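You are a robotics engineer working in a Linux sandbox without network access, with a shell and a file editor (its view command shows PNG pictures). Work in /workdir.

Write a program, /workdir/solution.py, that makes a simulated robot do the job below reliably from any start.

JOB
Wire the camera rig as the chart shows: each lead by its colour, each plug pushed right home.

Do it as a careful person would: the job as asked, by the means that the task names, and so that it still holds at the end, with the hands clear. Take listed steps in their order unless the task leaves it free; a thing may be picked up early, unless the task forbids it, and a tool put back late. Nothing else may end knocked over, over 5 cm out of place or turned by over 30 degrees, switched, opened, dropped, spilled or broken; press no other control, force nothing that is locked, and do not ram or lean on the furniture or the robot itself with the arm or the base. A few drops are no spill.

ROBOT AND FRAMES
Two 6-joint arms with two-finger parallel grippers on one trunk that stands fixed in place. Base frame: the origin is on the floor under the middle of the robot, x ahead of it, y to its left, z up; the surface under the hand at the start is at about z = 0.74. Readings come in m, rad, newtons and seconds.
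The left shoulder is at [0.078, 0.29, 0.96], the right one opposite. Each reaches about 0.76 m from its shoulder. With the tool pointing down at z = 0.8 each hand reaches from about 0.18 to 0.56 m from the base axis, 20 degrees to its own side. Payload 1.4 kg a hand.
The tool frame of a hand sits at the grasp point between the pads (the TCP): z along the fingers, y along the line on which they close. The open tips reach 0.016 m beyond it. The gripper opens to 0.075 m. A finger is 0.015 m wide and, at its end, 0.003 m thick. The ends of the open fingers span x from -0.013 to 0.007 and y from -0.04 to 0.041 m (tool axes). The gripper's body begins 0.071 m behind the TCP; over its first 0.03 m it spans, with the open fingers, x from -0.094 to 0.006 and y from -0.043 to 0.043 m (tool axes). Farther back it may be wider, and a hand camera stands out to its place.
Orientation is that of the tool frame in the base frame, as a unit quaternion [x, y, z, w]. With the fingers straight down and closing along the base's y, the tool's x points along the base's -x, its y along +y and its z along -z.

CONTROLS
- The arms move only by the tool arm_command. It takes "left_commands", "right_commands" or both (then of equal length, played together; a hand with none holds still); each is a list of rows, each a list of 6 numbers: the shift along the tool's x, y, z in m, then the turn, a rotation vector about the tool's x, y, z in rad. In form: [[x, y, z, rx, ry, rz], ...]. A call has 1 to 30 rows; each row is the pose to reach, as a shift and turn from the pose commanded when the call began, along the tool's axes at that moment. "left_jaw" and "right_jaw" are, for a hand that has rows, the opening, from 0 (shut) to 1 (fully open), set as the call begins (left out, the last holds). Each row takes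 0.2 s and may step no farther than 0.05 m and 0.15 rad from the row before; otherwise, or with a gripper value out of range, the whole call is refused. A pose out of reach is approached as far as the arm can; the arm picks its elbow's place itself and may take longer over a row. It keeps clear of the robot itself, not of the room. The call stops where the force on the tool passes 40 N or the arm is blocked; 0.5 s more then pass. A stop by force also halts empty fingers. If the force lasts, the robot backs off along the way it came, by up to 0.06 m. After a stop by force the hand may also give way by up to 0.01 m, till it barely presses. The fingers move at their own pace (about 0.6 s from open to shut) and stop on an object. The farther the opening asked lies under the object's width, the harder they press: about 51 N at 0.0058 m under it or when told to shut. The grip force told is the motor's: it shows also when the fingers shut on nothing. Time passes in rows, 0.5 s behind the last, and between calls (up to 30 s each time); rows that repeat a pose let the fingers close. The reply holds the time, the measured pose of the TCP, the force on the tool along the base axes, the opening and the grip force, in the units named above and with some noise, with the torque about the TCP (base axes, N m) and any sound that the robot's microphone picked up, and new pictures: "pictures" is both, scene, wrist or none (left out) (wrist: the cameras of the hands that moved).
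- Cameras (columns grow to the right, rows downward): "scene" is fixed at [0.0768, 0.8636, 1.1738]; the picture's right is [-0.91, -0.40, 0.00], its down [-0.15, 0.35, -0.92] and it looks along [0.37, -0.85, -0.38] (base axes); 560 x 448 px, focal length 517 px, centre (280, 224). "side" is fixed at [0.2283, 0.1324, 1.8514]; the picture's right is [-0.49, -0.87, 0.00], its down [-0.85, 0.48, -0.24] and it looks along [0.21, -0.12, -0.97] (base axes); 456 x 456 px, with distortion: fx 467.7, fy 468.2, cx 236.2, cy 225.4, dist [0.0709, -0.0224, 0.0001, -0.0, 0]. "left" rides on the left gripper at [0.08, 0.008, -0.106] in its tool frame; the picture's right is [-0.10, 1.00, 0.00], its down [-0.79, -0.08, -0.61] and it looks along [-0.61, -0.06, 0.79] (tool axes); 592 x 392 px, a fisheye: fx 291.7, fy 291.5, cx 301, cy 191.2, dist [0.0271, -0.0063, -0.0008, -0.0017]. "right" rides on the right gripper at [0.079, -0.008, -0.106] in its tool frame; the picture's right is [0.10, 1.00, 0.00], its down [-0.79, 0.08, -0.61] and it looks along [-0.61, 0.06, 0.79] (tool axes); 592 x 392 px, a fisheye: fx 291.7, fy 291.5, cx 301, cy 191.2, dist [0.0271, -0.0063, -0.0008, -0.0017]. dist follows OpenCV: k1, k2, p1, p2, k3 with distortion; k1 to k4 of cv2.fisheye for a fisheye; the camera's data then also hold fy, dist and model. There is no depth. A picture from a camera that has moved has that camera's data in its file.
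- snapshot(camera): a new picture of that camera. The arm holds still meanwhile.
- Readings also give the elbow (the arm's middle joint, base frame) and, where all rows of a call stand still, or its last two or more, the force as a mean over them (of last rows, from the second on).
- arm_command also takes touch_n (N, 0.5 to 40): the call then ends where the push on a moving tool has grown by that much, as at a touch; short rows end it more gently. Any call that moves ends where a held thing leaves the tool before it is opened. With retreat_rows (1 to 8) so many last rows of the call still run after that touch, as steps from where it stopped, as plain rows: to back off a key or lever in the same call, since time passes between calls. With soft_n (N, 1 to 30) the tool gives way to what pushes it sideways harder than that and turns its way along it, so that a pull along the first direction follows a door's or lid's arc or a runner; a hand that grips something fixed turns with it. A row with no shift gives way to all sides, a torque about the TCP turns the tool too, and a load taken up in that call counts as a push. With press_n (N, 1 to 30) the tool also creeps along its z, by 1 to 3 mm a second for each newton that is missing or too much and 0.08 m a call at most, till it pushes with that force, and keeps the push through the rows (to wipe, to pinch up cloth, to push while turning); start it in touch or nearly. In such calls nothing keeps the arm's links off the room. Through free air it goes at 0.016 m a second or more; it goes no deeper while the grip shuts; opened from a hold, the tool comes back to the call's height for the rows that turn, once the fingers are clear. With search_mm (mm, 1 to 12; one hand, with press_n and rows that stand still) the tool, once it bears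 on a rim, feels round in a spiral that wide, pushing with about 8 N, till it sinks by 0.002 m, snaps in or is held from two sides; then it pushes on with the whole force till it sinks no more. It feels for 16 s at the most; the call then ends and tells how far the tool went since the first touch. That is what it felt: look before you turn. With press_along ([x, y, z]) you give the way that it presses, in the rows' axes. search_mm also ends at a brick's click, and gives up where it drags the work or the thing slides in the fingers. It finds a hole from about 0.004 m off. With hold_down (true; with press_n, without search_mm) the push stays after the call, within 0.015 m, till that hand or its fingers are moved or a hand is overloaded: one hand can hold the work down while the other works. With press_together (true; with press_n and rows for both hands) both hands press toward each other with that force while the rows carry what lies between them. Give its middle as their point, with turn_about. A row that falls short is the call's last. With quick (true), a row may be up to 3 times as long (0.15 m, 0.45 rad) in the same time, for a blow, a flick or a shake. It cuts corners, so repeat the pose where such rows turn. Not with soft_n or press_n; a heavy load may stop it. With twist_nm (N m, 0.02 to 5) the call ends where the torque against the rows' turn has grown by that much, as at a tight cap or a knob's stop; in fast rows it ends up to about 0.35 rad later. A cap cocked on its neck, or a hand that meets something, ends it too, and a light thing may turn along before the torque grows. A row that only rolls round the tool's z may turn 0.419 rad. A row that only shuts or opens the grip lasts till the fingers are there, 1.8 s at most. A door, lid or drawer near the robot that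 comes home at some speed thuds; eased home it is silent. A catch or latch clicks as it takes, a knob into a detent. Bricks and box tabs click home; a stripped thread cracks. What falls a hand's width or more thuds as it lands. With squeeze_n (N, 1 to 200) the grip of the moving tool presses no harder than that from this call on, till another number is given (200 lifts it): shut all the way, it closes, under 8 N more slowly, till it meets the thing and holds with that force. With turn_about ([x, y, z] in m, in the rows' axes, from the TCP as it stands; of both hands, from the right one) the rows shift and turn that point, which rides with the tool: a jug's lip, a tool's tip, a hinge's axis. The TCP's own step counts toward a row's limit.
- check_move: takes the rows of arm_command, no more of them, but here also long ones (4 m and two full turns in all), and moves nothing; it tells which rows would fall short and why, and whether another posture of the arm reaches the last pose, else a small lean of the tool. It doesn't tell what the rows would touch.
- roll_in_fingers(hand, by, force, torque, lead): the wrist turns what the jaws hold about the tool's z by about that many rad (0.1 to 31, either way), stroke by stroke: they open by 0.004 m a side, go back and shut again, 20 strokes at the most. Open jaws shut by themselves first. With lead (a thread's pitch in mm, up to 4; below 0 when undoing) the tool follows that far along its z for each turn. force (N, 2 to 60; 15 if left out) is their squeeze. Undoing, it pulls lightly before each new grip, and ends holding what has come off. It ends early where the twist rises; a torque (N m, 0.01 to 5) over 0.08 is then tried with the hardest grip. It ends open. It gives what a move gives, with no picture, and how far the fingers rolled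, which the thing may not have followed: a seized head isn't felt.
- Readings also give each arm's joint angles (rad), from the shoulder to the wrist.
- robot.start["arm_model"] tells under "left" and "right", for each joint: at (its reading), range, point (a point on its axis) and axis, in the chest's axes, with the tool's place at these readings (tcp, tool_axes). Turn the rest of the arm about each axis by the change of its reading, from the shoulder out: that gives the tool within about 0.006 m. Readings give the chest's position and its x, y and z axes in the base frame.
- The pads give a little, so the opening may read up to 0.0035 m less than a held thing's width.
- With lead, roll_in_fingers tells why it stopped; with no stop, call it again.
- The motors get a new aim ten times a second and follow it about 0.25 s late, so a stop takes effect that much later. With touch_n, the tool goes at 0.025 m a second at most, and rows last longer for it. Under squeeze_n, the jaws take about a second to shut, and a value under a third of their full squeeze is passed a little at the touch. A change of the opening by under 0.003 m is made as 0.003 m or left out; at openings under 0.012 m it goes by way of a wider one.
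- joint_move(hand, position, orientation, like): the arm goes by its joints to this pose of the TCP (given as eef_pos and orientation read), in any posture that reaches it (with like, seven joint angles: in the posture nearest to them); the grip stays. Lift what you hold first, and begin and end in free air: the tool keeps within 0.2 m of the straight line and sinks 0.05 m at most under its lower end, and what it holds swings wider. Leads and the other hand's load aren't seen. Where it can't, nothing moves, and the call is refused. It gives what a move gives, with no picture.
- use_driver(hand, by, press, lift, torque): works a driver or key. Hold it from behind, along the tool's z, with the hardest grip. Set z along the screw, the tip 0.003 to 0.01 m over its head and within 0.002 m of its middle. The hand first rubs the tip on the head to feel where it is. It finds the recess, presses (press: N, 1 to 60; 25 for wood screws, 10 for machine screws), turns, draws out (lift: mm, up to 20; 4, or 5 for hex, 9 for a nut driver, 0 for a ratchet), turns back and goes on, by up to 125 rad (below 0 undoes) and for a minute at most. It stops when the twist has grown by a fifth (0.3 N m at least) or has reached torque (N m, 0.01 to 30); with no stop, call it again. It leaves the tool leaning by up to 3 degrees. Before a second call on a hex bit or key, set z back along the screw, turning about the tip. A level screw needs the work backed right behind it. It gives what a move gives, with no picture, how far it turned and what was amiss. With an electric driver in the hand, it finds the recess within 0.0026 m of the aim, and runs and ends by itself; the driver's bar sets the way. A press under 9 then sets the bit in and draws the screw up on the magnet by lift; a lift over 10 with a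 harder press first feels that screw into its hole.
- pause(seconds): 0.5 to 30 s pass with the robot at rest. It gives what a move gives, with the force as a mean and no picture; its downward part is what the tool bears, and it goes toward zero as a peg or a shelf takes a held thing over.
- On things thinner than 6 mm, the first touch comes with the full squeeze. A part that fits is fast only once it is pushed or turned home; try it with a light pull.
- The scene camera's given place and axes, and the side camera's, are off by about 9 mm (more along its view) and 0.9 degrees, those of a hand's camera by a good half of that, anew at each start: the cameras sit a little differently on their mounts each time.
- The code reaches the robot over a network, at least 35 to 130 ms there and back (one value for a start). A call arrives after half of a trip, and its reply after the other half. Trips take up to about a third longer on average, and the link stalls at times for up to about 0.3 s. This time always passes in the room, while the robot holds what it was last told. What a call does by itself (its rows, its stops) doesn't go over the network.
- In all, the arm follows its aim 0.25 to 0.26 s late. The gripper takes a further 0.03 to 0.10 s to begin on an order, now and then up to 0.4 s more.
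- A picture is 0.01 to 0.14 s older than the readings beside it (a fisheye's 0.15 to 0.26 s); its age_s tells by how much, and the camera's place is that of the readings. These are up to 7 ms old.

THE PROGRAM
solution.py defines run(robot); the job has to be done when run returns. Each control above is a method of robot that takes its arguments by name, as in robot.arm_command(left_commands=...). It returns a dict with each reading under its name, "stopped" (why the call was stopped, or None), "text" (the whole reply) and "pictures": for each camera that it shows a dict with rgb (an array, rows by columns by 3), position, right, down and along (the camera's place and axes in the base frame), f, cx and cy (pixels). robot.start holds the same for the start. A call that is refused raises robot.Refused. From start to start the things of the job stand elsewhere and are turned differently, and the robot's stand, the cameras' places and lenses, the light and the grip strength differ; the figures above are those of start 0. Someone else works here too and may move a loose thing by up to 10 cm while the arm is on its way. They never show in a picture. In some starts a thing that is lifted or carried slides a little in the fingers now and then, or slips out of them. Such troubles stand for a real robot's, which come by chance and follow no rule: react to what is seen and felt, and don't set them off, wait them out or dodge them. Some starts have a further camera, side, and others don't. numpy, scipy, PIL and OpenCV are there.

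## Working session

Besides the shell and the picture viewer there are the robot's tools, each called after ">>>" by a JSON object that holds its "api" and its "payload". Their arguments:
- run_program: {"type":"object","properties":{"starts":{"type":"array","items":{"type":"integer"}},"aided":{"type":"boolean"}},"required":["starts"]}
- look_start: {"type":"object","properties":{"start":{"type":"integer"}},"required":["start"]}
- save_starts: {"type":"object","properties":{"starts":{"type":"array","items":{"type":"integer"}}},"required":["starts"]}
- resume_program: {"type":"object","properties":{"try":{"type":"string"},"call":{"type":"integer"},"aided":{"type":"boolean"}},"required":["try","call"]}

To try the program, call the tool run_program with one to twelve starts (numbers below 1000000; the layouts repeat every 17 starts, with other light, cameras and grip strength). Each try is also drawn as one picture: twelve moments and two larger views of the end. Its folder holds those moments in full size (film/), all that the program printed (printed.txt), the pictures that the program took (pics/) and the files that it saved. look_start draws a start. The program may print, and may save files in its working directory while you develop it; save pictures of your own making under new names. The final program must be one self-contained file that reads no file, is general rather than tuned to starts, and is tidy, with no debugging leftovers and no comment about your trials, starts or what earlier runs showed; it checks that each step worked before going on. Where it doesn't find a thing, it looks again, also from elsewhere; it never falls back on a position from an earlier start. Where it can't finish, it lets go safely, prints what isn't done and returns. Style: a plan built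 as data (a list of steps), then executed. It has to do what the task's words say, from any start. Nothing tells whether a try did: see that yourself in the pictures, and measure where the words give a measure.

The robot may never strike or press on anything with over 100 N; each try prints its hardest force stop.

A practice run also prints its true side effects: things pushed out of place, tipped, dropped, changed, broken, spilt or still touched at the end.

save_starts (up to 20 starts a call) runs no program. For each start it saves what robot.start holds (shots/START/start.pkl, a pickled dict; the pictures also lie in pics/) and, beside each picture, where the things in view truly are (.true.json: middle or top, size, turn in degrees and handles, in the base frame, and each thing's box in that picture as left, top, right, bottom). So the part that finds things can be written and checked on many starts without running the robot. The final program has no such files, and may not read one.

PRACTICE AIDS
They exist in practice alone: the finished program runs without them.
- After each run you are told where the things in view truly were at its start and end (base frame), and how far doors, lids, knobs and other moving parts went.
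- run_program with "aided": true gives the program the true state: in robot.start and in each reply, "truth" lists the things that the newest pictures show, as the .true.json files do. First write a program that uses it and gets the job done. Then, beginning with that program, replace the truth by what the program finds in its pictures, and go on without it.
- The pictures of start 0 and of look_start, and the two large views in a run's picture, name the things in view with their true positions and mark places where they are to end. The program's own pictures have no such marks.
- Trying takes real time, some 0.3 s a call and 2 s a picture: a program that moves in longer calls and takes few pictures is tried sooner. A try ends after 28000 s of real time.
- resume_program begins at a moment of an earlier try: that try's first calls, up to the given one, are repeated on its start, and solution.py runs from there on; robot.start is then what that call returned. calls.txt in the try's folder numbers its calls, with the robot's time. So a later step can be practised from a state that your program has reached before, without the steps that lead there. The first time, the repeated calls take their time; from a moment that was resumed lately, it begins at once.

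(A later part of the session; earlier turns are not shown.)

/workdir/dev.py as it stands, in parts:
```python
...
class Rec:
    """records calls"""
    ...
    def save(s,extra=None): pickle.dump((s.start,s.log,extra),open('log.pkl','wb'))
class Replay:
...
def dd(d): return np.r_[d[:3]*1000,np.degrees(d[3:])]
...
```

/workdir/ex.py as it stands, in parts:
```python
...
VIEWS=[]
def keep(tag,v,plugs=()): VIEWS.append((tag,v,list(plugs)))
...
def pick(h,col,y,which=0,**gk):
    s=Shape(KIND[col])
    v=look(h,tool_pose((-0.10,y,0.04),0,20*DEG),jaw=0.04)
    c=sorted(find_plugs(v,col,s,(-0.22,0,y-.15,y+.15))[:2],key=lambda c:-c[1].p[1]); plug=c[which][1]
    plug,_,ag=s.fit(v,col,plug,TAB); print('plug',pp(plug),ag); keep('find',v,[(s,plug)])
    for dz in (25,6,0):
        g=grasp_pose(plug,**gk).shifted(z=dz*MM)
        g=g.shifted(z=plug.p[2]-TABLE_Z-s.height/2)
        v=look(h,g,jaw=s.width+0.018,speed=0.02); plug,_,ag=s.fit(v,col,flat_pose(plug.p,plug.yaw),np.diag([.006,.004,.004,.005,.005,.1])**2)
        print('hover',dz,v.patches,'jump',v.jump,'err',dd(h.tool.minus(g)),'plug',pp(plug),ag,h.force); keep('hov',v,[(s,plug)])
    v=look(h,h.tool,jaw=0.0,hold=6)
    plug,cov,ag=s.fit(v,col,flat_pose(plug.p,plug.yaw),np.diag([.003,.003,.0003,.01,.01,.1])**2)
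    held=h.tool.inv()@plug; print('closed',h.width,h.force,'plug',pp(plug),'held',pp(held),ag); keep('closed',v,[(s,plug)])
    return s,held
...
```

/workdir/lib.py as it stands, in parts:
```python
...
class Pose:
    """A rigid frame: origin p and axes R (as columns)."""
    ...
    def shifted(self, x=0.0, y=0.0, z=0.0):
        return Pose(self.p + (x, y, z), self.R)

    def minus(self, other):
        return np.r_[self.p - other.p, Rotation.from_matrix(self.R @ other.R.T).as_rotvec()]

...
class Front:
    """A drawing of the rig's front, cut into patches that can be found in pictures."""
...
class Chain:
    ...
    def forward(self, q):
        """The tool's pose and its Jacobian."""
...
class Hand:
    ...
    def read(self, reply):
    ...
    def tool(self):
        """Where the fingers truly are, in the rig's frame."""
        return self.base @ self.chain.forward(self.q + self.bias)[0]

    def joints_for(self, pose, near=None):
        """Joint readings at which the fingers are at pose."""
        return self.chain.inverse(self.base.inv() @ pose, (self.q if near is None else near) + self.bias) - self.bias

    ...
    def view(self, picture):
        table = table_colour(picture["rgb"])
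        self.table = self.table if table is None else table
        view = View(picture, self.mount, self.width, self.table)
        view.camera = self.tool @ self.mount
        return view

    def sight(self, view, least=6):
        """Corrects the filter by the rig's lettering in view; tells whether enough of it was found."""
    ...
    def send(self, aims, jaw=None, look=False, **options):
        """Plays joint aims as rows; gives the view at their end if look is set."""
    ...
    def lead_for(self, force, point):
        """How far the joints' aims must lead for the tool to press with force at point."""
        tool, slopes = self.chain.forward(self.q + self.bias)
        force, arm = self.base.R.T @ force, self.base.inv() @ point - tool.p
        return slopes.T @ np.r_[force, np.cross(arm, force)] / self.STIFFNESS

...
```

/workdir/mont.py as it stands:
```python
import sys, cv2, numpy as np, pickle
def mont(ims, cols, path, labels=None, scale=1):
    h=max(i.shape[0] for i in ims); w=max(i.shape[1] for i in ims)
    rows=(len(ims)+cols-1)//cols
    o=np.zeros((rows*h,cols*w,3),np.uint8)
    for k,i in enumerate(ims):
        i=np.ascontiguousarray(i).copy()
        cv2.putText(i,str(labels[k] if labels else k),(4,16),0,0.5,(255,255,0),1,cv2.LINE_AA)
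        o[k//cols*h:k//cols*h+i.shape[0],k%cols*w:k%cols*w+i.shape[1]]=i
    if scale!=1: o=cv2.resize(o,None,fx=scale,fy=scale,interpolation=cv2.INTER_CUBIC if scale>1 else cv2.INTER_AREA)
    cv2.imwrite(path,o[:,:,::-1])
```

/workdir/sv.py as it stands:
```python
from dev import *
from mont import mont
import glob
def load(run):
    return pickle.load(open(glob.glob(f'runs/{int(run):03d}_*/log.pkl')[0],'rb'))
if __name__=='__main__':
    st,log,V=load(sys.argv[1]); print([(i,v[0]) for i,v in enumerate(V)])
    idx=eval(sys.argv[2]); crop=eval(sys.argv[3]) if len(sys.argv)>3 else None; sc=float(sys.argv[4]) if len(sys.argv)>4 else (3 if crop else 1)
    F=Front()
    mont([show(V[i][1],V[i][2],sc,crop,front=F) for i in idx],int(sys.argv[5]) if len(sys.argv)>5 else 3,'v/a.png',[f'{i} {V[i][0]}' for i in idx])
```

```bash
cd /workdir && sed -n 360,500p lib.py
```

```text
    red, blue = np.log(soft[..., 0] / soft[..., 1]), np.log(soft[..., 2] / soft[..., 1])
    table = (abs(red + 0.36) < 0.17) & (abs(blue - 0.21) < 0.14) & (soft[..., 1] > 35)
    return np.median(soft[table], 0) if table.sum() > 1500 else None


class View:
    """A hand camera's picture, balanced on the table's colour, with the gripper masked out."""

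    def __init__(self, picture, mount, width, table):
        self.lens, self.camera, self.sighted = Lens(picture), None, False
        self.rgb = picture["rgb"].astype(np.float32) * np.float32(TABLE_RGB / table)
        self.gray = cv2.cvtColor(self.rgb, cv2.COLOR_RGB2GRAY)
        rows, columns = self.gray.shape
        self.free = np.zeros((rows, columns), np.uint8)
        cv2.circle(self.free, tuple(int(c) for c in self.lens.centre), 320, 1, -1)
        self.free[[0, -1]] = self.free[:, [0, -1]] = 0
        palm = cv2.convexHull(self.project(PALM, mount).astype(np.float32))[:, 0]
        finger = np.vstack([FINGER, FINGER_ROOT])
        for corners in [palm] + [self.project(finger_points(finger, width, side), mount) for side in (1, -1)]:
            cv2.fillPoly(self.free, [corners.round().astype(np.int32)], 0)
        self.free = cv2.erode(self.free, np.ones((5, 5), np.uint8))
        self._paint = None

    def project(self, points, camera=None):
        return self.lens.pixels((camera or self.camera).inv() @ points)

    @property
    def paint(self):
        """For each pixel the index of the lead colour that it shows; len(COLOURS) for the table."""
        if self._paint is None:
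            soft = cv2.GaussianBlur(self.rgb, (0, 0), 0.7) + 1
            samples = np.array([PAINTS[c][0] for c in COLOURS] + [TABLE_RGB], np.float32)
            samples /= np.linalg.norm(samples, axis=1)[:, None]
            paint = (soft @ samples.T).argmax(2).astype(np.uint8)
            white, black = COLOURS.index("white"), COLOURS.index("black")
            neutral = (paint == white) | (paint == black)
            paint[neutral] = np.where(soft[..., 1][neutral] > 75, white, black)
            block = np.ones((3, 3), np.uint8)
            core = cv2.morphologyEx(np.uint8(paint == black), cv2.MORPH_OPEN, block[:2, :2])
            paint[(cv2.dilate(core, block) > 0) & (paint == len(COLOURS)) & (soft[..., 1] < 75)] = black
            self._paint = paint
        return self._paint


# ----------------------------------------------------------------- the plugs

# body length, width, height, rounding; boot length and end diameters; nose length, width, height (mm)
SHAPES = {
    "lan": (32, 17, 14, 2, 13, 8.5, 4.8, 11, 11.8, 8),
    "usb": (32, 17, 12, 2, 12, 8.3, 4.9, 8, 12, 4.5),
    "jack": (32, 13, 13, 0.8, 13, 8.6, 4.8, 12.5, 3.5, 3.5),
    "dc": (32, 13, 13, 0.8, 13, 8.6, 4.8, 8.5, 5.5, 5.5),
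}


def ring(x, diameter, n=28):
    a = np.arange(n) * 2 * np.pi / n
    return np.c_[np.full(n, x), diameter / 2 * np.cos(a), diameter / 2 * np.sin(a)]


class Shape:
    """A kind of plug as three convex parts; its origin is the shoulder, x runs along the nose."""

    def __init__(self, kind, size=None):
        length, width, height, r, boot, d0, d1, nose, nose_w, nose_h = np.array(size or SHAPES[kind]) * MM
        self.kind, self.round = kind, kind in ("jack", "dc")
        self.length, self.width, self.height, self.nose, self.boot = length, width, height, nose, boot
        signs = np.array(list(itertools.product((-1, 1), repeat=3)))
        if self.round:
            profile = ((0, 2), (0.3, 0.6), (1, 0))
            body = np.vstack([ring(x, width - cut * r) for inset, cut in profile
                              for x in (-inset * r, inset * r - length)])
            tip = np.vstack([ring(0, nose_w, 16), ring(nose, nose_w, 16)])
        else:
            bulges = np.array(list(itertools.product((0.0, 1.0), repeat=3))[1:])
            corner = np.array([length, width, height]) / 2 - r + r * bulges / np.linalg.norm(bulges, axis=1)[:, None]
            body = (signs[:, None] * corner).reshape(-1, 3) - [length / 2, 0, 0]
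            tip = signs * np.array([nose, nose_w, nose_h]) / 2 + [nose / 2, 0, 0]
        self.parts = [body, np.vstack([ring(-length, d0), ring(-length - boot, d1)]), tip]

    def lying(self, x, y, yaw):
        return flat_pose((x, y, TABLE_Z + self.height / 2), yaw)

    def outline(self, view, pose, step=1.5):
        """Part numbers, points and outward normals along the silhouette."""
        hulls = []
        for part in self.parts:
            uv = view.project(pose @ part)
            order = cv2.convexHull(uv.astype(np.float32), returnPoints=False)[:, 0]
            corners = uv[order]
            sides = np.roll(corners, -1, 0) - corners
            lengths = np.linalg.norm(sides, axis=1) + 1e-9
            normals = sides[:, ::-1] * [1, -1] / lengths[:, None]
            normals *= np.sign(((corners - corners.mean(0)) * normals).sum())
            hulls.append((part[order], corners, sides, lengths, normals))
        found = []
        for k, (points, corners, sides, lengths, normals) in enumerate(hulls):
            run = np.r_[0, np.cumsum(lengths)]
            at = np.arange(step / 2, run[-1], step)
            i = np.searchsorted(run, at) - 1
            share = ((at - run[i]) / lengths[i])[:, None]
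            uv, ahead = corners[i] + share * sides[i], np.roll(points, -1, 0)
            keep = np.ones(len(at), bool) if k != 1 else points[i, 0] != ahead[i, 0]
            for m, other in enumerate(hulls):
                if m != k and (k, m) != (0, 2):
                    keep &= ((uv[:, None] - other[1]) * other[4]).sum(2).max(1) > 1.0
            local = points[i] + share * (ahead[i] - points[i])
            found.append(np.c_[np.full(len(at), k), local, normals[i]][keep])
        found = np.vstack(found)
        return found[:, 0].astype(int), pose @ found[:, 1:4], found[:, 4:]

    def fit(self, view, colour, expected, spread, reaches=(6, 4, 3, 2, 1.5, 1.5), start=None, nose=True):
        """The plug's pose, its covariance and the share of its outline that agrees."""
        pose, prior = start or expected, np.linalg.inv(spread)
        covariance, agreeing = spread, 0.0
        contrast = view.rgb @ np.float32(PAINTS[colour][1])
        for reach in reaches:
            part, points, normals = self.outline(view, pose)
            uv = view.project(points)
            use = (sample(view.free, uv, cv2.INTER_NEAREST) > 0) if len(uv) else np.zeros(0, bool)
            use &= (part < 2) | (nose and reach <= 2)
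            if use.sum() < 15:
                return expected, spread, 0.0
            part, points, normals, uv = part[use], points[use], normals[use], uv[use]
            offset, strength = find_edges(contrast, uv, normals, reach)
            if (part == 2).any():
                offset[part == 2], strength[part == 2] = find_edges(view.rgb, uv[part == 2], normals[part == 2], reach)
            slopes = np.einsum("ni,nik->nk", normals, view.lens.motion_slopes(view.camera, points, pose.p))
            step, trust = np.zeros(6), np.clip((strength - 2) / 6, 0, 1)
            for tolerance in (reach, reach / 2, max(0.4, reach / 4)):
                w = trust / (1 + ((offset - slopes @ step) / tolerance) ** 2) ** 2 / 0.6 ** 2
                covariance = np.linalg.inv(slopes.T @ (w[:, None] * slopes) + prior)
                step = covariance @ (slopes.T @ (w * offset) - prior @ pose.minus(expected))
            pose = pose.nudged(step)
            agreeing = float(((abs(offset - slopes @ step) < 0.8) & (strength > 2.5))[part < 2].mean())
        return pose, covariance, agreeing


def find_plugs(view, colour, shape, region):
    """Plugs of a colour that lie on the table within region (x0, x1, y0, y1): (score, pose) pairs."""
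    level, mine = TABLE_Z + shape.height / 2, COLOURS.index(colour)
```

```bash
cd /workdir && sed -i 's/v=look(h,tool_pose((-0.10,y,0.04),0,20\*DEG),jaw=0.04)/v=look(h,tool_pose((-0.16,y,0.04),0,20*DEG),jaw=0.04)/' ex.py && grep -n "0.16" ex.py
```

```text
21:    v=look(h,tool_pose((-0.16,y,0.04),0,20*DEG),jaw=0.04)
```

>>> {"api": "run_program", "payload": {"starts": [0], "aided": true}}

```text
start 0: the program ran to its end; ended at 170 s after 103 calls; force stops 0; side effects: green lead a is still touched; picture: runs/011_start0/film.png
truly, at the start (base frame, m): white lead middle [0.351, 0.457, 0.743]; white plug middle [0.471, 0.445, 0.747], turned -108.0 degrees; white plug middle [0.456, 0.397, 0.747], turned -108.0 degrees; red lead middle [0.331, 0.251, 0.743]; red plug middle [0.441, 0.293, 0.746], turned -80.0 degrees; red plug middle [0.45, 0.244, 0.746], turned -80.0 degrees; green lead middle [0.268, 0.178, 0.743]; green plug middle [0.388, 0.183, 0.746], turned -98.0 degrees; green plug middle [0.379, 0.135, 0.746], turned -101.0 degrees; yellow lead middle [0.364, 0.003, 0.744]; yellow plug middle [0.484, 0.027, 0.746], turned -90.0 degrees; yellow plug middle [0.481, -0.022, 0.746], turned -91.0 degrees; purple lead middle [0.342, -0.048, 0.744]; purple plug middle [0.461, -0.072, 0.746], turned -108.0 degrees; purple plug middle [0.441, -0.117, 0.746], turned -114.0 degrees; black lead middle [0.289, -0.21, 0.743]
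truly, at the end (base frame, m): white lead middle [0.351, 0.457, 0.743]; white plug middle [0.471, 0.445, 0.747], turned -108.0 degrees; white plug middle [0.456, 0.397, 0.747], turned -108.0 degrees; red lead middle [0.331, 0.251, 0.743]; red plug middle [0.441, 0.293, 0.746], turned -81.0 degrees; red plug middle [0.45, 0.244, 0.746], turned -80.0 degrees; green lead middle [0.379, 0.216, 0.756]; green plug middle [0.514, 0.195, 0.783], turned -90.0 degrees; green plug middle [0.402, 0.096, 0.746], turned -148.0 degrees; yellow lead middle [0.364, 0.003, 0.744]; yellow plug middle [0.484, 0.027, 0.746], turned -90.0 degrees; yellow plug middle [0.481, -0.022, 0.746], turned -91.0 degrees; purple lead middle [0.342, -0.048, 0.744]; purple plug middle [0.461, -0.072, 0.746], turned -108.0 degrees; purple plug middle [0.441, -0.117, 0.746], turned -114.0 degrees; black lead middle [0.289, -0.21, 0.743]
   0.4 ] [-2.85  0.33 -1.75] [[0.515, 0.194, 0.782]] []
peck green [ 1.04 -0.34] [-0.31 -0.56  0.23] [ 0.47 -0.7   0.28] [ 0.83 -0.76  0.35] [-3.28  0.83 -0.32] [[0.515, 0.194, 0.782]] []
peck green [ 0.17 -0.43] [-3.23  0.57 -1.28] [ 0.23 -0.14  0.32] [ 0.48 -0.2   0.39] [-1.68  0.2  -1.33] [[0.515, 0.195, 0.782]] []
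peck green [ 0.23 -0.39] [-2.1   0.06 -0.76] [ 0.2  -0.61  0.33] [ 1.06 -0.8   0.34] [-1.89  0.17 -0.27] [[0.515, 0.194, 0.782]] []
peck green [-0.26  0.94] [-2.38 -0.59  1.43] [ 0.06 -1.3   2.41] [ 0.45 -1.39  2.05] [-3.98  0.76 -1.96] [[0.515, 0.194, 0.784]] []
peck green [-0.65  0.3 ] [-5.31  0.1  -1.83] [ 0.3  -1.62  0.66] [ 0.59 -1.36  0.65] [-2.91  0.5   0.32] [[0.515, 0.194, 0.782]] []
peck green [-1.   0.8] [-2.1  -1.56  0.2 ] [-0.14 -2.12  1.25] [-0.11 -2.19  1.04] [-2.93  0.4  -0.49] [[0.514, 0.193, 0.783]] []
peck green [ 0.69 -0.63] [-4.64  1.25 -1.81] [-0.27  0.66  0.47] [0.84 0.33 0.7 ] [-1.66  0.19 -0.33] [[0.515, 0.195, 0.782]] []
peck green [ 0.9  -1.06] [-1.33  0.66  0.69] [ 0.19 -0.06  0.66] [ 0.69 -0.21  0.74] [-3.17  0.43 -1.46] [[0.515, 0.195, 0.782]] []
peck green [-0.39 -0.84] [-1.64 -0.59  0.34] [ 0.32 -1.18  0.67] [ 0.7  -1.26  0.69] [-1.77  0.38 -0.14] [[0.515, 0.194, 0.782]] []
push 2 [ 0.83 -1.22  0.69] [-0.18 -0.58 -0.26] [-3.43  0.05  0.15] [0.0, 0.05, -0.02] [[0.515, 0.194, 0.782]] None []
    lead [ -4.39   5.15 -11.67 -53.35   5.74  -0.62]
push 4 [ 1.59 -0.98  0.68] [-0.11 -0.41 -0.46] [-4.9  -0.19  0.73] [0.03, 0.06, 0.01] [[0.516, 0.194, 0.782]] None []
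    lead [ -6.55   2.41 -23.16 -91.99  13.35   0.39]
push 6 [ 2.23 -0.8   0.74] [-0.16 -0.31 -0.53] [-7.1   0.39  0.54] [0.0, 0.02, 0.01] [[0.516, 0.195, 0.783]] None []
    lead [  -9.78    0.15  -35.15 -137.8    20.35   -2.01]
push 9 [ 3.54 -0.65  0.77] [-0.13 -0.34 -0.66] [-10.84   0.4   -0.45] [0.0, 0.13, 0.02] [[0.518, 0.195, 0.783]] None []
    lead [ -12.91   -7.46  -47.82 -206.     33.16   -3.39]
push 12 [ 4.29 -0.64  0.78] [-0.08 -0.39 -0.75] [-13.71   0.72  -0.2 ] [0.02, 0.12, 0.01] [[0.518, 0.195, 0.782]] None []
    lead [ -18.66  -10.78  -65.22 -275.38   42.53   -1.27]
push 15 [ 0.34 -0.44  0.44] [-0.04  0.8  -0.99] [-14.22   0.21  -0.57] [0.03, 0.3, 0.01] [[0.514, 0.195, 0.783]] stopped in row 5 (left hand): the arm was blocked; the commanded pose is now the measured one ['stops so far: 1', 'stopped in row 5 (left hand): the arm was blocked; the commanded pose is now the measured one']
    lead [ -24.73  -15.46  -77.58 -384.37   65.6    -2.97]
```

```bash
cd /workdir && cat runs/011_start0/printed.txt | cut -c1-220; python sv.py 11 "[7,8,9,10,11,12,37,41,43]" "(200,120,400,280)" 2.5 3 | cut -c1-900
```

```text
mount [-4.07 -5.05 -0.07  0.24  0.04 -0.39] 0.9375
found True 25
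survey 18 [ 3.14 -3.7   4.43 -1.02  0.7  -0.01]
survey 38 [ 3.08  2.99  1.23  1.16  0.14 -0.29]
plug [-136.04  182.8   -36.07    0.04    0.05   -7.05] 0.8557692307692307
hover 25 13 jump [ 1.72 -0.78 -0.97 -0.05 -0.21 -0.03] err [ 2.25 -1.37 -0.83 -0.01 -0.16 -0.14] plug [-132.85  182.28  -39.72   -0.     -0.09   -7.37] 0.9809523809523809 [ 0.07 -0.08  0.63]
hover 6 10 jump [ 0.62 -0.21  0.08 -0.11 -0.17  0.12] err [-0.61  0.78 -1.46  0.04  0.    0.26] plug [-132.98  182.38  -39.4    -0.01   -0.1    -7.16] 0.8285714285714286 [ 0.06 -0.33  0.46]
hover 0 10 jump [ 0.06  0.02 -0.28  0.05 -0.01 -0.05] err [-0.62  0.61 -1.01  0.06  0.06  0.2 ] plug [-132.7   182.03  -40.23   -0.      0.01   -7.47] 0.6601941747572816 [-0.53  0.59  3.27]
closed 0.0159 [-0.34  0.16 -0.03] plug [-132.24  182.11  -40.21    0.05   -0.02   -7.71] held [ -20.14   -0.52   23.21    0.91 -153.05   -0.24] 0.4444444444444444
pre [-14.19   1.44 -11.41] [[0.498, 0.197, 0.772]]
pre [ -5.75   0.07 -10.74] [[0.507, 0.195, 0.772]]
touch [ 1.28 -2.06 -7.33] [-0.59 -0.04  0.39] [[0.514, 0.193, 0.775]]
peck green [ 0.33 -0.55] [-4.85  0.99 -3.5 ] [-0.47  0.33 -1.14] [ 0.26  0.14 -1.09] [-2.98  0.6  -1.2 ] [[0.514, 0.195, 0.781]] []
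peck green [-1.1  -1.16] [-4.03 -0.52 -1.89] [-0.11 -1.76 -1.28] [ 0.23 -1.43 -1.16] [-2.28  0.46  0.61] [[0.514, 0.194, 0.781]] []
peck green [0.75 0.99] [-3.66 -0.55 -0.18] [-0.27 -1.5   1.44] [-0.25 -1.54  1.36] [-3.38  0.91 -0.3 ] [[0.514, 0.194, 0.783]] []
peck green [0.26 0.55] [-2.81  0.04 -0.03] [ 0.14 -0.83  0.79] [ 0.36 -0.93  0.6 ] [-2.58  0.19 -1.23] [[0.515, 0.194, 0.783]] []
peck green [0.1  1.04] [-1.81 -0.26  1.82] [-0.34 -0.81  2.5 ] [-0.33 -0.84  2.49] [-2.65  0.01  0.82] [[0.514, 0.194, 0.785]] []
peck green [ 0.76 -1.19] [-3.29  0.36 -1.31] [-0.52  0.12 -1.05] [-0.13  0.01 -1.03] [-2.31  0.23 -1.78] [[0.514, 0.195, 0.781]] []
peck green [ 0.86 -1.12] [-2.6   0.29 -1.46] [ 0.22 -0.88 -1.21] [ 0.84 -0.98 -1.11] [-1.47  0.58 -0.56] [[0.515, 0.194, 0.781]] []
peck green [ 0.55 -0.78] [-3.92  1.15 -1.58] [0.06 0.52 0.89] [0.31 0.41 0.67] [-2.32  0.53 -1.13] [[0.515, 0.195, 0.783]] []
peck green [0.87 0.1 ] [-4.49  1.18 -1.4 ] [-0.51 -0.29 -0.77] [ 0.31 -0.55 -0.97] [-1.58 -0.14 -1.8 ] [[0.514, 0.195, 0.781]] []
peck green [-0.48 -0.19] [-3.66  0.59 -0.92] [ 0.07 -0.4   0.95] [ 0.35 -0.48  0.72] [-3.08  0.71 -1.27] [[0.515, 0.195, 0.783]] []
peck green [-1.13 -0.9 ] [-6.52  0.18 -4.76] [ 0.19 -1.08 -0.74] [ 0.77 -1.17 -0.71] [-1.57  0.04 -0.  ] [[0.515, 0.194, 0.781]] []
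peck green [0.41 0.35] [-4.05 -0.42 -1.36] [-0.47 -1.38 -0.52] [ 0.34 -1.56 -0.63] [-2.23  0.53 -1.16] [[0.514, 0.194, 0.781]] []
peck green [ 0.28 -0.28] [-3.36  0.79 -0.41] [-0.05 -0.73 -0.22] [ 0.73 -0.84 -0.2 ] [-1.72  0.14 -0.97] [[0.515, 0.194, 0.782]] []
peck green [1.19 1.15] [-2.82  2.23  0.34] [-0.1   1.53  1.59] [-0.09  1.45  1.44] [-2.48 -0.27  0.99] [[0.514, 0.197, 0.783]] []
peck green [0.45 0.36] [-3.99  2.   -1.33] [-0.2   0.94 -0.23] [ 0.33  0.79 -0.18] [-2.96  0.53 -1.48] [[0.514, 0.196, 0.782]] []
peck green [ 0.45 -0.27] [-3.65  1.34 -0.1 ] [0.44 0.16 1.45] [0.64 0.07 1.29] [-2.41  0.68 -1.55] [[0.514, 0.195, 0.783]] []
peck green [-0.88  0.53] [-5.84 -0.53 -2.13] [-0.15 -2.31  0.27] [-0.11 -2.32  0.27] [-2.27  0.24  0.13] [[0.514, 0.193, 0.782]] []
peck green [ 0.06 -0.46] [-3.24 -0.25 -0.49] [-0.05 -1.34  0.14] [ 0.59 -1.33  0.14] [-2.8  -0.01  1.04] [[0.515, 0.194, 0.782]] []
peck green [-0.03  0.93] [-3.92  0.56 -0.48] [-0.42 -0.71  0.6 ] [ 0.54 -1.1   0.4 ] [-2.85  0.33 -1.75] [[0.515, 0.194, 0.782]] []
peck green [ 1.04 -0.34] [-0.31 -0.56  0.23] [ 0.47 -0.7   0.28] [ 0.83 -0.76  0.35] [-3.28  0.83 -0.32] [[0.515, 0.194, 0.782]] []
peck green [ 0.17 -0.43] [-3.23  0.57 -1.28] [ 0.23 -0.14  0.32] [ 0.48 -0.2   0.39] [-1.68  0.2  -1.33] [[0.515, 0.195, 0.782]] []
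peck green [ 0.23 -0.39] [-2.1   0.06 -0.76] [ 0.2  -0.61  0.33] [ 1.06 -0.8   0.34] [-1.89  0.17 -0.27] [[0.515, 0.194, 0.782]] []
peck green [-0.26  0.94] [-2.38 -0.59  1.43] [ 0.06 -1.3   2.41] [ 0.45 -1.39  2.05] [-3.98  0.76 -1.96] [[0.515, 0.194, 0.784]] []
peck green [-0.65  0.3 ] [-5.31  0.1  -1.83] [ 0.3  -1.62  0.66] [ 0.59 -1.36  0.65] [-2.91  0.5   0.32] [[0.515, 0.194, 0.782]] []
peck green [-1.   0.8] [-2.1  -1.56  0.2 ] [-0.14 -2.12  1.25] [-0.11 -2.19  1.04] [-2.93  0.4  -0.49] [[0.514, 0.193, 0.783]] []
peck green [ 0.69 -0.63] [-4.64  1.25 -1.81] [-0.27  0.66  0.47] [0.84 0.33 0.7 ] [-1.66  0.19 -0.33] [[0.515, 0.195, 0.782]] []
peck green [ 0.9  -1.06] [-1.33  0.66  0.69] [ 0.19 -0.06  0.66] [ 0.69 -0.21  0.74] [-3.17  0.43 -1.46] [[0.515, 0.195, 0.782]] []
peck green [-0.39 -0.84] [-1.64 -0.59  0.34] [ 0.32 -1.18  0.67] [ 0.7  -1.26  0.69] [-1.77  0.38 -0.14] [[0.515, 0.194, 0.782]] []
push 2 [ 0.83 -1.22  0.69] [-0.18 -0.58 -0.26] [-3.43  0.05  0.15] [0.0, 0.05, -0.02] [[0.515, 0.194, 0.782]] None []
    lead [ -4.39   5.15 -11.67 -53.35   5.74  -0.62]
push 4 [ 1.59 -0.98  0.68] [-0.11 -0.41 -0.46] [-4.9  -0.19  0.73] [0.03, 0.06, 0.01] [[0.516, 0.194, 0.782]] None []
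    lead [ -6.55   2.41 -23.16 -91.99  13.35   0.39]
push 6 [ 2.23 -0.8   0.74] [-0.16 -0.31 -0.53] [-7.1   0.39  0.54] [0.0, 0.02, 0.01] [[0.516, 0.195, 0.783]] None []
    lead [  -9.78    0.15  -35.15 -137.8    20.35   -2.01]
push 9 [ 3.54 -0.65  0.77] [-0.13 -0.34 -0.66] [-10.84   0.4   -0.45] [0.0, 0.13, 0.02] [[0.518, 0.195, 0.783]] None []
    lead [ -12.91   -7.46  -47.82 -206.     33.16   -3.39]
push 12 [ 4.29 -0.64  0.78] [-0.08 -0.39 -0.75] [-13.71   0.72  -0.2 ] [0.02, 0.12, 0.01] [[0.518, 0.195, 0.782]] None []
    lead [ -18.66  -10.78  -65.22 -275.38   42.53   -1.27]
push 15 [ 0.34 -0.44  0.44] [-0.04  0.8  -0.99] [-14.22   0.21  -0.57] [0.03, 0.3, 0.01] [[0.514, 0.195, 0.783]] stopped in row 5 (left hand): the arm was blocked; the commanded pose is now the measured one ['stops so fa
    lead [ -24.73  -15.46  -77.58 -384.37   65.6    -2.97]
[(0, 's'), (1, 's'), (2, 's'), (3, 'find'), (4, 'hov'), (5, 'hov'), (6, 'hov'), (7, 'closed'), (8, 'touch'), (9, 'touch2'), (10, 'peck'), (11, 'peck'), (12, 'peck'), (13, 'peck'), (14, 'peck'), (15, 'peck'), (16, 'peck'), (17, 'peck'), (18, 'peck'), (19, 'peck'), (20, 'peck'), (21, 'peck'), (22, 'peck'), (23, 'peck'), (24, 'peck'), (25, 'peck'), (26, 'peck'), (27, 'peck'), (28, 'peck'), (29, 'peck'), (30, 'peck'), (31, 'peck'), (32, 'peck'), (33, 'peck'), (34, 'peck'), (35, 'peck'), (36, 'peck'), (37, 'peck'), (38, 'push'), (39, 'push'), (40, 'push'), (41, 'push'), (42, 'push'), (43, 'push')]
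```

View /workdir/v/a.png

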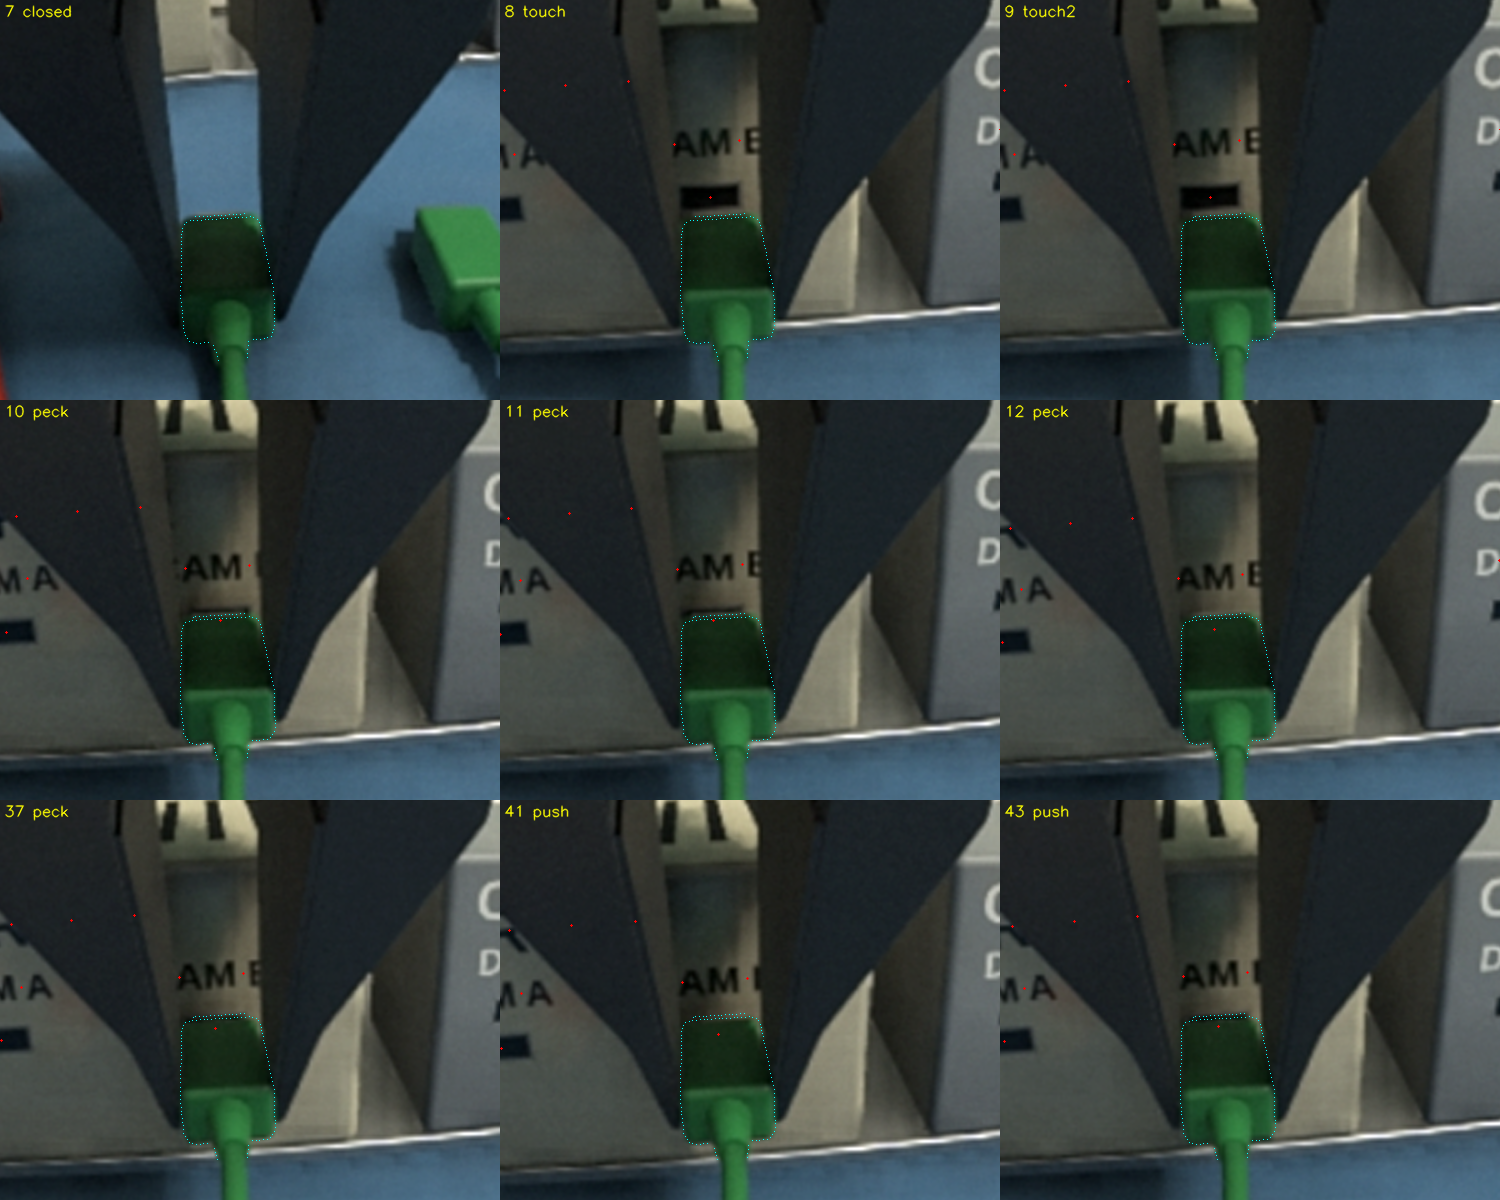

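```bash
cd /workdir && tail -12 runs/011_start0/calls.txt | cut -c1-200; python - <<'E'
from sv import *
st,log,V=load(11)
print(len(log))
for n,k,r in log[-3:]:
    print(np.array(k['left_commands'])*1000); print(r['text'][:1500])
E
```

```text
92 151.1 s arm_command
93 152.8 s arm_command
94 154.5 s arm_command
95 155.8 s arm_command
96 157.5 s arm_command
97 159.2 s arm_command
98 160.9 s arm_command
99 162.6 s arm_command
100 164.3 s arm_command
101 166.0 s arm_command
102 167.8 s arm_command
103 170.0 s arm_command
103
[[ -9.13  -0.5    0.31   1.88 -30.15  -4.34]
 [-18.29  -0.95   0.38   3.69 -60.29  -8.75]
 [-27.76  -1.36   0.21   5.47 -91.34 -13.39]
 [-27.76  -1.36   0.21   5.47 -91.34 -13.39]
 [-27.76  -1.36   0.21   5.47 -91.34 -13.39]]
t: 166.0
left_eef_pos: [0.5108, 0.1918, 0.8023]
left_orientation: [-0.002, 0.967, -0.008, 0.253]
left_contact_force: [-10.4, 0.0, 0.4]
left_mean force: [-10.84, 0.37, -0.38]
left_ft_torque: [0.0, 0.13, 0.02]
left_gripper_width: 0.0159
left_grasp_force: 51.0
left_joint angles: [0.251, 0.63, 0.0, 1.77, 0.241, 1.677, 0.229]
left_elbow: [0.2299, 0.256, 1.1731]
right_eef_pos: [0.2782, -0.4409, 0.9903]
right_orientation: [0.0, 1.0, -0.007, 0.0]
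right_contact_force: [0.0, -0.2, 0.4]
right_mean force: [-0.21, -0.25, 0.06]
right_ft_torque: [-0.01, -0.03, 0.0]
right_gripper_width: 0.075
right_grasp_force: 0.1
right_joint angles: [-0.485, 0.091, 0.0, 1.689, 1.354, 1.583, -0.485]
right_elbow: [0.0989, -0.3201, 1.2228]
left joints allow a turn about the tool's z of: [2.269, -1.745]
chest position: [-0.0003, -0.0, 0.9599]
chest axes: [[1.0, 0.0, 0.0002], [0.0, 1.0, 0.0], [-0.0002, 0.0, 1.0]]
[[ -9.38  -0.47   0.64   1.94 -30.89  -5.34]
 [-18.8   -0.89   1.04   3.81 -61.77 -10.75]
 [-28.54  -1.25   1.19   5.68 -93.59 -16.39]
 [-28.54  -1.25   1.19   5.68 -93.59 -16.39]
 [-28.54  -1.25   1.19   5.68 -93.59 -16.39]]
t: 167.8
left_eef_pos: [0.5123, 0.1921, 0.8029]
left_orientation: [-0.001, 0.967, -0.008, 0.255]
left_contact_force: [-13.8, 0.1, 0.0]
left_mean force: [-13.71, 0.68, -0.11]
left_ft_torque: [0.02, 0.12, 0.01]
left_gripper_width: 0.0159
left_grasp_force: 50.9
left_joint angles: [0.251, 0.63, 0.0, 1.766, 0.239, 1.679, 0.225]
left_elbow: [0.2299, 0.256, 1.1731]
right_eef_pos: [0.2782, -0.4409, 0.9903]
right_orientation: [0.0, 1.0, -0.007, 0.0]
right_contact_force: [0.1, 0.1, 0.2]
right_mean force: [-0.11, 0.17, -0.02]
right_ft_torque: [0.0, -0.07, -0.03]
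right_gripper_width: 0.075
right_grasp_force: 0.1
right_joint angles: [-0.485, 0.091, 0.0, 1.689, 1.354, 1.583, -0.485]
right_elbow: [0.0989, -0.3201, 1.2228]
left joints allow a turn about the tool's z of: [2.269, -1.745]
chest position: [-0.0003, -0.0, 0.9599]
chest axes: [[1.0, 0.0, 0.0003], [0.0, 1.0, 0.0], [-0.0003, 0.0, 1.0]]
[[ -9.27  -0.61   0.54   1.67 -30.88  -4.43]
 [-18.57  -1.16   0.84   3.28 -61.75  -8.95]
 [-28.18  -1.69   0.89   4.87 -93.54 -13.7 ]
 [-28.18  -1.69   0.89   4.87 -93.54 -13.7 ]
 [-28.18  -1.69   0.89   4.87 -93.54 -13.7 ]]
t: 170.0
left_eef_pos: [0.505, 0.1915, 0.8015]
left_orientation: [0.003, 0.971, -0.01, 0.239]
left_contact_force: [1.0, -0.2, -1.0]
left_mean force: [-14.22, 0.17, -0.47]
left_ft_torque: [0.03, 0.3, 0.01]
left_gripper_width: 0.0159
left_grasp_force: 50.9
left_joint angles: [0.253, 0.63, 0.0, 1.761, 0.276, 1.669, 0.223]
left_elbow: [0.2299, 0.256, 1.1731]
right_eef_pos: [0.2782, -0.4409, 0.9903]
right_orientation: [0.0, 1.0, -0.007, 0.0]
right_contact_force: [0.3, -0.4, 0.6]
right_mean force: [0.02, -0.14, 0.21]
right_ft_torque: [-0.01, -0.02, 0.0]
right_gripper_width: 0.075
right_grasp_force: 0.1
right_joint angles: [-0.485, 0.091, 0.0, 1.689, 1.354, 1.583, -0.485]
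right_elbow: [0.0989, -0.3201, 1.2228]
left joints allow a turn about the tool's z of: [2.269, -1.745]
chest position: [-0.0001, -0.0, 0.9599]
chest axes: [[1.0, 0.0, 0.0], [0.0, 1.0, 0.0], [0.0, 0.0, 1.0]]
stops so far: 1
stopped in row 5 (left hand): the arm was blocked; the commanded pose is now the measured one
```

```bash
cd /workdir && cat >> dev.py <<'E'
def notes(r): return [l for l in r['text'].split('\n') if not l.startswith(('left_','right_','chest','t:','left joints','right joints'))]
def restore(run,n,side='left',front=None):
    """Hand state rebuilt from a pickled snapshot"""
    import glob
    return pickle.load(open(glob.glob(f'/workdir/runs/{run:03d}_*/log.pkl')[0],'rb'))
E
cp solution.py exp_peck.py
cat > mk_state.py <<'E'
# replay run 11 up to call n and pickle the hand state
import sys, importlib
from ex import *
import exp_peck
class Stop(Exception): pass
n=int(sys.argv[1])
rp=Replay('runs/011_start0/log.pkl'); rp.log=rp.log[:n]
try: exp_peck.go(rp)
except EOFError:
    tb=sys.exc_info()[2]
    while tb.tb_frame.f_code.co_name!='go': tb=tb.tb_next
    L=tb.tb_frame.f_locals; h=L['h']; h.robot=None; h.front=None
    pickle.dump((h,L['held'],L['sock'],L['s']),open(f'state{n}.pkl','wb')); print('ok',L['nose']())
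E
python mk_state.py 98 | tail -3
cat > solution.py <<'E'
import sys; sys.path.insert(0,'/workdir')
from ex import *
def run(robot):
    robot=Rec(robot)
    try: go(robot)
    finally: robot.save(VIEWS)
def go(robot):
    h,held,sock,s=pickle.load(open('/workdir/state98.pkl','rb')); h.robot=robot; h.front=Front()
    nose=lambda:(h.tool@held@np.array([s.nose,0,0])-sock)*1000
    def truth(): return [t['centre'] for t in h.reply['truth'] if t['name']=='green plug' and t['centre'][2]>.76]
    for f in (10,20,30,30):
        along=(h.base@h.commanded).R.T@np.array([1.,0,0])
        r=robot.arm_command(left_commands=[[0]*6]*15,press_n=f,press_along=along.tolist(),pictures='wrist',hold_down=True)
        h.read(r); v=h.view(r['pictures']['left']); h.sight(v); keep('p',v,[(s,h.tool@held)])
        print('press',f,r['t'],nose(),dd((h.tool@held).minus(Pose()))[3:],h.force,r['left_ft_torque'],truth(),notes(r))
E
```

```text
push 2 [ 0.83 -1.22  0.69] [-0.18 -0.58 -0.26] [-3.43  0.05  0.15] [0.0, 0.05, -0.02] [[0.515, 0.194, 0.782]] None []
    lead [ -4.39   5.15 -11.67 -53.35   5.74  -0.62]
ok [ 0.83 -1.22  0.69]
```

>>> {"api": "resume_program", "payload": {"try": "011_start0", "call": 98, "aided": true}}

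```text
start 0: the program ran to its end; ended at 175 s after 4 calls; force stops 1, the hardest at 199 N; side effects: green lead a is still touched; picture: runs/012_start0/film.png
truly, at the start (base frame, m): white lead middle [0.351, 0.457, 0.743]; white plug middle [0.471, 0.445, 0.747], turned -108.0 degrees; white plug middle [0.456, 0.397, 0.747], turned -108.0 degrees; red lead middle [0.331, 0.251, 0.743]; red plug middle [0.441, 0.293, 0.746], turned -80.0 degrees; red plug middle [0.45, 0.244, 0.746], turned -80.0 degrees; green lead middle [0.268, 0.178, 0.743]; green plug middle [0.388, 0.183, 0.746], turned -98.0 degrees; green plug middle [0.379, 0.135, 0.746], turned -101.0 degrees; yellow lead middle [0.364, 0.003, 0.744]; yellow plug middle [0.484, 0.027, 0.746], turned -90.0 degrees; yellow plug middle [0.481, -0.022, 0.746], turned -91.0 degrees; purple lead middle [0.342, -0.048, 0.744]; purple plug middle [0.461, -0.072, 0.746], turned -108.0 degrees; purple plug middle [0.441, -0.117, 0.746], turned -114.0 degrees; black lead middle [0.289, -0.21, 0.743]
truly, at the end (base frame, m): white lead middle [0.351, 0.457, 0.743]; white plug middle [0.471, 0.445, 0.747], turned -108.0 degrees; white plug middle [0.456, 0.397, 0.747], turned -108.0 degrees; red lead middle [0.331, 0.251, 0.743]; red plug middle [0.441, 0.293, 0.746], turned -81.0 degrees; red plug middle [0.45, 0.244, 0.746], turned -80.0 degrees; green lead middle [0.388, 0.216, 0.771]; green plug middle [0.511, 0.195, 0.796], turned -92.0 degrees; green plug middle [0.405, 0.091, 0.746], turned -151.0 degrees; yellow lead middle [0.364, 0.003, 0.744]; yellow plug middle [0.484, 0.027, 0.746], turned -90.0 degrees; yellow plug middle [0.481, -0.022, 0.746], turned -91.0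 degrees; purple lead middle [0.342, -0.048, 0.744]; purple plug middle [0.461, -0.072, 0.746], turned -108.0 degrees; purple plug middle [0.441, -0.117, 0.746], turned -114.0 degrees; black lead middle [0.289, -0.21, 0.743]
press 10 165.3 [ 2.31 -0.71  0.65] [ 0.58  4.53 -0.69] [-9.33  0.89  4.89] [0.01, -0.05, 0.04] [[0.516, 0.195, 0.785]] []
press 20 169.0 [ 2.28 -0.62  0.32] [ 0.9 15.  -1. ] [-16.2    1.31  10.91] [-0.08, -0.05, 0.07] [[0.517, 0.195, 0.789]] []
press 30 172.0 [-22.55   1.79  -3.47] [ 2.08 31.   -1.94] [-23.94   1.75  14.08] [-0.01, 0.05, -0.03] [[0.497, 0.198, 0.789]] ['stops so far: 1', 'stopped in row 12 (left hand): the arm was blocked (hand on something outside); the commanded pose is now the measured one']
press 30 174.6 [-2.67 -3.14 10.24] [ 1.77 29.73 -2.61] [-9.08  1.21  3.78] [-0.61, -3.06, 0.18] [[0.51, 0.196, 0.795]] ['stops so far: 2, the hardest at 199 N', 'stopped in row 7 (left hand): the force on the tool passed its limit at 199 N (the readings are from after the stop); the commanded pose is now the measured one']
```

```bash
cd /workdir && cat > solution.py <<'E'
import sys; sys.path.insert(0,'/workdir')
from ex import *
def run(robot):
    robot=Rec(robot)
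    try: go(robot)
    finally: robot.save(VIEWS)
def go(robot):
    h,held,sock,s=pickle.load(open('/workdir/state98.pkl','rb')); h.robot=robot; h.front=Front()
    nose=lambda:(h.tool@held@np.array([s.nose,0,0])-sock)*1000
    def truth(): return [t['centre'] for t in h.reply['truth'] if t['name']=='green plug' and t['centre'][2]>.76]
    def push(f,fr):
        q=h.joints_for(h.tool.shifted(x=0.001)); a=q-h.sag+np.sign(q-h.q)*h.drag+h.lead_for(np.array([f,0,0.]),sock)
        d=h.chain.forward(a)[0].minus(h.chain.forward(h.motors)[0])
        h.send([h.aim+(a-h.aim)*x for x in fr])
        print('push',f,len(fr),'t',h.reply['t'],nose(),dd((h.tool@held).minus(Pose()))[3:],h.force,'lead',round(np.linalg.norm(d[:3])*1e3),round(np.linalg.norm(d[3:]),3),notes(h.reply))
        return h.reply['stopped']
    for f,fr in ((6,(.33,.66,1,1)),(9,(.33,.66,1,1)),(12,(.33,.66,1,1)),(12,(1,)*12),(13,(1,)),(14,(1,)),(15,(1,)),(16,(1,)),(18,(1,)),(20,(1,)),(22,(1,)),(24,(1,)),(26,(1,)),(28,(1,))):
        if push(f,fr): break
    v=h.send([h.aim] if not h.reply['stopped'] else [h.motors],look=True) if not h.reply['stopped'] else None
    print(truth() if v else '')
E
```

```text
(no output)
```

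>>> {"api": "resume_program", "payload": {"try": "011_start0", "call": 98, "aided": true}}

```text
start 0: the program ran to its end; ended at 170 s after 5 calls; force stops 0; side effects: green lead a is still touched; picture: runs/013_start0/film.png
truly, at the start (base frame, m): white lead middle [0.351, 0.457, 0.743]; white plug middle [0.471, 0.445, 0.747], turned -108.0 degrees; white plug middle [0.456, 0.397, 0.747], turned -108.0 degrees; red lead middle [0.331, 0.251, 0.743]; red plug middle [0.441, 0.293, 0.746], turned -80.0 degrees; red plug middle [0.45, 0.244, 0.746], turned -80.0 degrees; green lead middle [0.268, 0.178, 0.743]; green plug middle [0.388, 0.183, 0.746], turned -98.0 degrees; green plug middle [0.379, 0.135, 0.746], turned -101.0 degrees; yellow lead middle [0.364, 0.003, 0.744]; yellow plug middle [0.484, 0.027, 0.746], turned -90.0 degrees; yellow plug middle [0.481, -0.022, 0.746], turned -91.0 degrees; purple lead middle [0.342, -0.048, 0.744]; purple plug middle [0.461, -0.072, 0.746], turned -108.0 degrees; purple plug middle [0.441, -0.117, 0.746], turned -114.0 degrees; black lead middle [0.289, -0.21, 0.743]
truly, at the end (base frame, m): white lead middle [0.351, 0.457, 0.743]; white plug middle [0.471, 0.445, 0.747], turned -108.0 degrees; white plug middle [0.456, 0.397, 0.747], turned -108.0 degrees; red lead middle [0.331, 0.251, 0.743]; red plug middle [0.441, 0.293, 0.746], turned -81.0 degrees; red plug middle [0.45, 0.244, 0.746], turned -80.0 degrees; green lead middle [0.38, 0.216, 0.756]; green plug middle [0.514, 0.195, 0.783], turned -90.0 degrees; green plug middle [0.402, 0.096, 0.746], turned -148.0 degrees; yellow lead middle [0.364, 0.003, 0.744]; yellow plug middle [0.484, 0.027, 0.746], turned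 -90.0 degrees; yellow plug middle [0.481, -0.022, 0.746], turned -91.0 degrees; purple lead middle [0.342, -0.048, 0.744]; purple plug middle [0.461, -0.072, 0.746], turned -108.0 degrees; purple plug middle [0.441, -0.117, 0.746], turned -114.0 degrees; black lead middle [0.289, -0.21, 0.743]
push 6 4 t 162.7 [ 3.11 -0.19  1.65] [-0.26 -0.81 -0.21] [-6.79  0.52 -0.85] lead 52 0.174 []
push 9 4 t 164.1 [5.35 0.56 2.31] [-0.31 -0.9  -0.3 ] [-9.3  -0.57 -0.36] lead 78 0.266 []
push 12 4 t 165.5 [7.17 0.9  3.12] [-0.44 -1.13 -0.35] [-14.2    0.04  -0.3 ] lead 104 0.36 []
push 12 12 t 168.6 [7.33 0.87 3.08] [-0.43 -1.14 -0.38] [-14.33   0.53   0.52] lead 104 0.36 []
push 13 1 t 169.9 [-0.    0.56  0.81] [-0.53  0.8  -0.65] [ 0.1  0.2 -0.5] lead 113 0.391 ['stops so far: 1', 'stopped in row 1 (left hand): the arm was blocked; the commanded pose is now the measured one']
```

```bash
cd /workdir && python - <<'E'
s=open('solution.py').read()
s=s.replace("def push(f,fr):","def push(f,fr,**k):").replace("h.send([h.aim+(a-h.aim)*x for x in fr])","v=h.send([h.aim+(a-h.aim)*x for x in fr],look=True,**k); h.sight(v); keep('p',v,[(s,h.tool@held)])").replace("notes(h.reply))","truth(),notes(h.reply))")
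s=s[:s.index("    for f,fr in")]+'''    for f,k in ((6,{}),(10,{}),(14,dict(soft_n=30)),(18,dict(soft_n=30)),(22,dict(soft_n=30)),(26,dict(soft_n=30))):
        if push(f,(.33,.66,1,1),**k): break
'''
open('solution.py','w').write(s)
E
```

```text
(no output)
```

>>> {"api": "resume_program", "payload": {"try": "011_start0", "call": 98, "aided": true}}

```text
start 0: the program ran to its end; ended at 166 s after 3 calls; force stops 0; side effects: green lead a is still touched; picture: runs/014_start0/film.png
truly, at the start (base frame, m): white lead middle [0.351, 0.457, 0.743]; white plug middle [0.471, 0.445, 0.747], turned -108.0 degrees; white plug middle [0.456, 0.397, 0.747], turned -108.0 degrees; red lead middle [0.331, 0.251, 0.743]; red plug middle [0.441, 0.293, 0.746], turned -80.0 degrees; red plug middle [0.45, 0.244, 0.746], turned -80.0 degrees; green lead middle [0.268, 0.178, 0.743]; green plug middle [0.388, 0.183, 0.746], turned -98.0 degrees; green plug middle [0.379, 0.135, 0.746], turned -101.0 degrees; yellow lead middle [0.364, 0.003, 0.744]; yellow plug middle [0.484, 0.027, 0.746], turned -90.0 degrees; yellow plug middle [0.481, -0.022, 0.746], turned -91.0 degrees; purple lead middle [0.342, -0.048, 0.744]; purple plug middle [0.461, -0.072, 0.746], turned -108.0 degrees; purple plug middle [0.441, -0.117, 0.746], turned -114.0 degrees; black lead middle [0.289, -0.21, 0.743]
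truly, at the end (base frame, m): white lead middle [0.351, 0.457, 0.743]; white plug middle [0.471, 0.445, 0.747], turned -108.0 degrees; white plug middle [0.456, 0.397, 0.747], turned -108.0 degrees; red lead middle [0.331, 0.251, 0.743]; red plug middle [0.441, 0.293, 0.746], turned -81.0 degrees; red plug middle [0.45, 0.244, 0.746], turned -80.0 degrees; green lead middle [0.379, 0.215, 0.756]; green plug middle [0.514, 0.195, 0.783], turned -90.0 degrees; green plug middle [0.402, 0.096, 0.746], turned -148.0 degrees; yellow lead middle [0.364, 0.003, 0.744]; yellow plug middle [0.484, 0.027, 0.746], turned -90.0 degrees; yellow plug middle [0.481, -0.022, 0.746], turned -91.0 degrees; purple lead middle [0.342, -0.048, 0.744]; purple plug middle [0.461, -0.072, 0.746], turned -108.0 degrees; purple plug middle [0.441, -0.117, 0.746], turned -114.0 degrees; black lead middle [0.289, -0.21, 0.743]
push 6 4 t 162.8 [ 2.18 -0.79  0.74] [-0.09 -0.44 -0.34] [-6.9   0.42 -0.35] lead 52 0.174 [[0.516, 0.194, 0.782]] []
push 10 4 t 164.3 [ 3.41 -0.6   0.79] [-0.29 -0.61 -0.45] [-9.59 -0.17 -0.97] lead 86 0.297 [[0.517, 0.195, 0.782]] []
push 14 4 t 166.3 [-3.88  0.   -0.67] [-0.37  1.36 -0.76] [-0.2 -0.9  0.1] lead 121 0.419 [[0.514, 0.195, 0.783]] ['stops so far: 1', 'stopped in row 4 (left hand): the arm was blocked; the commanded pose is now the measured one']
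```

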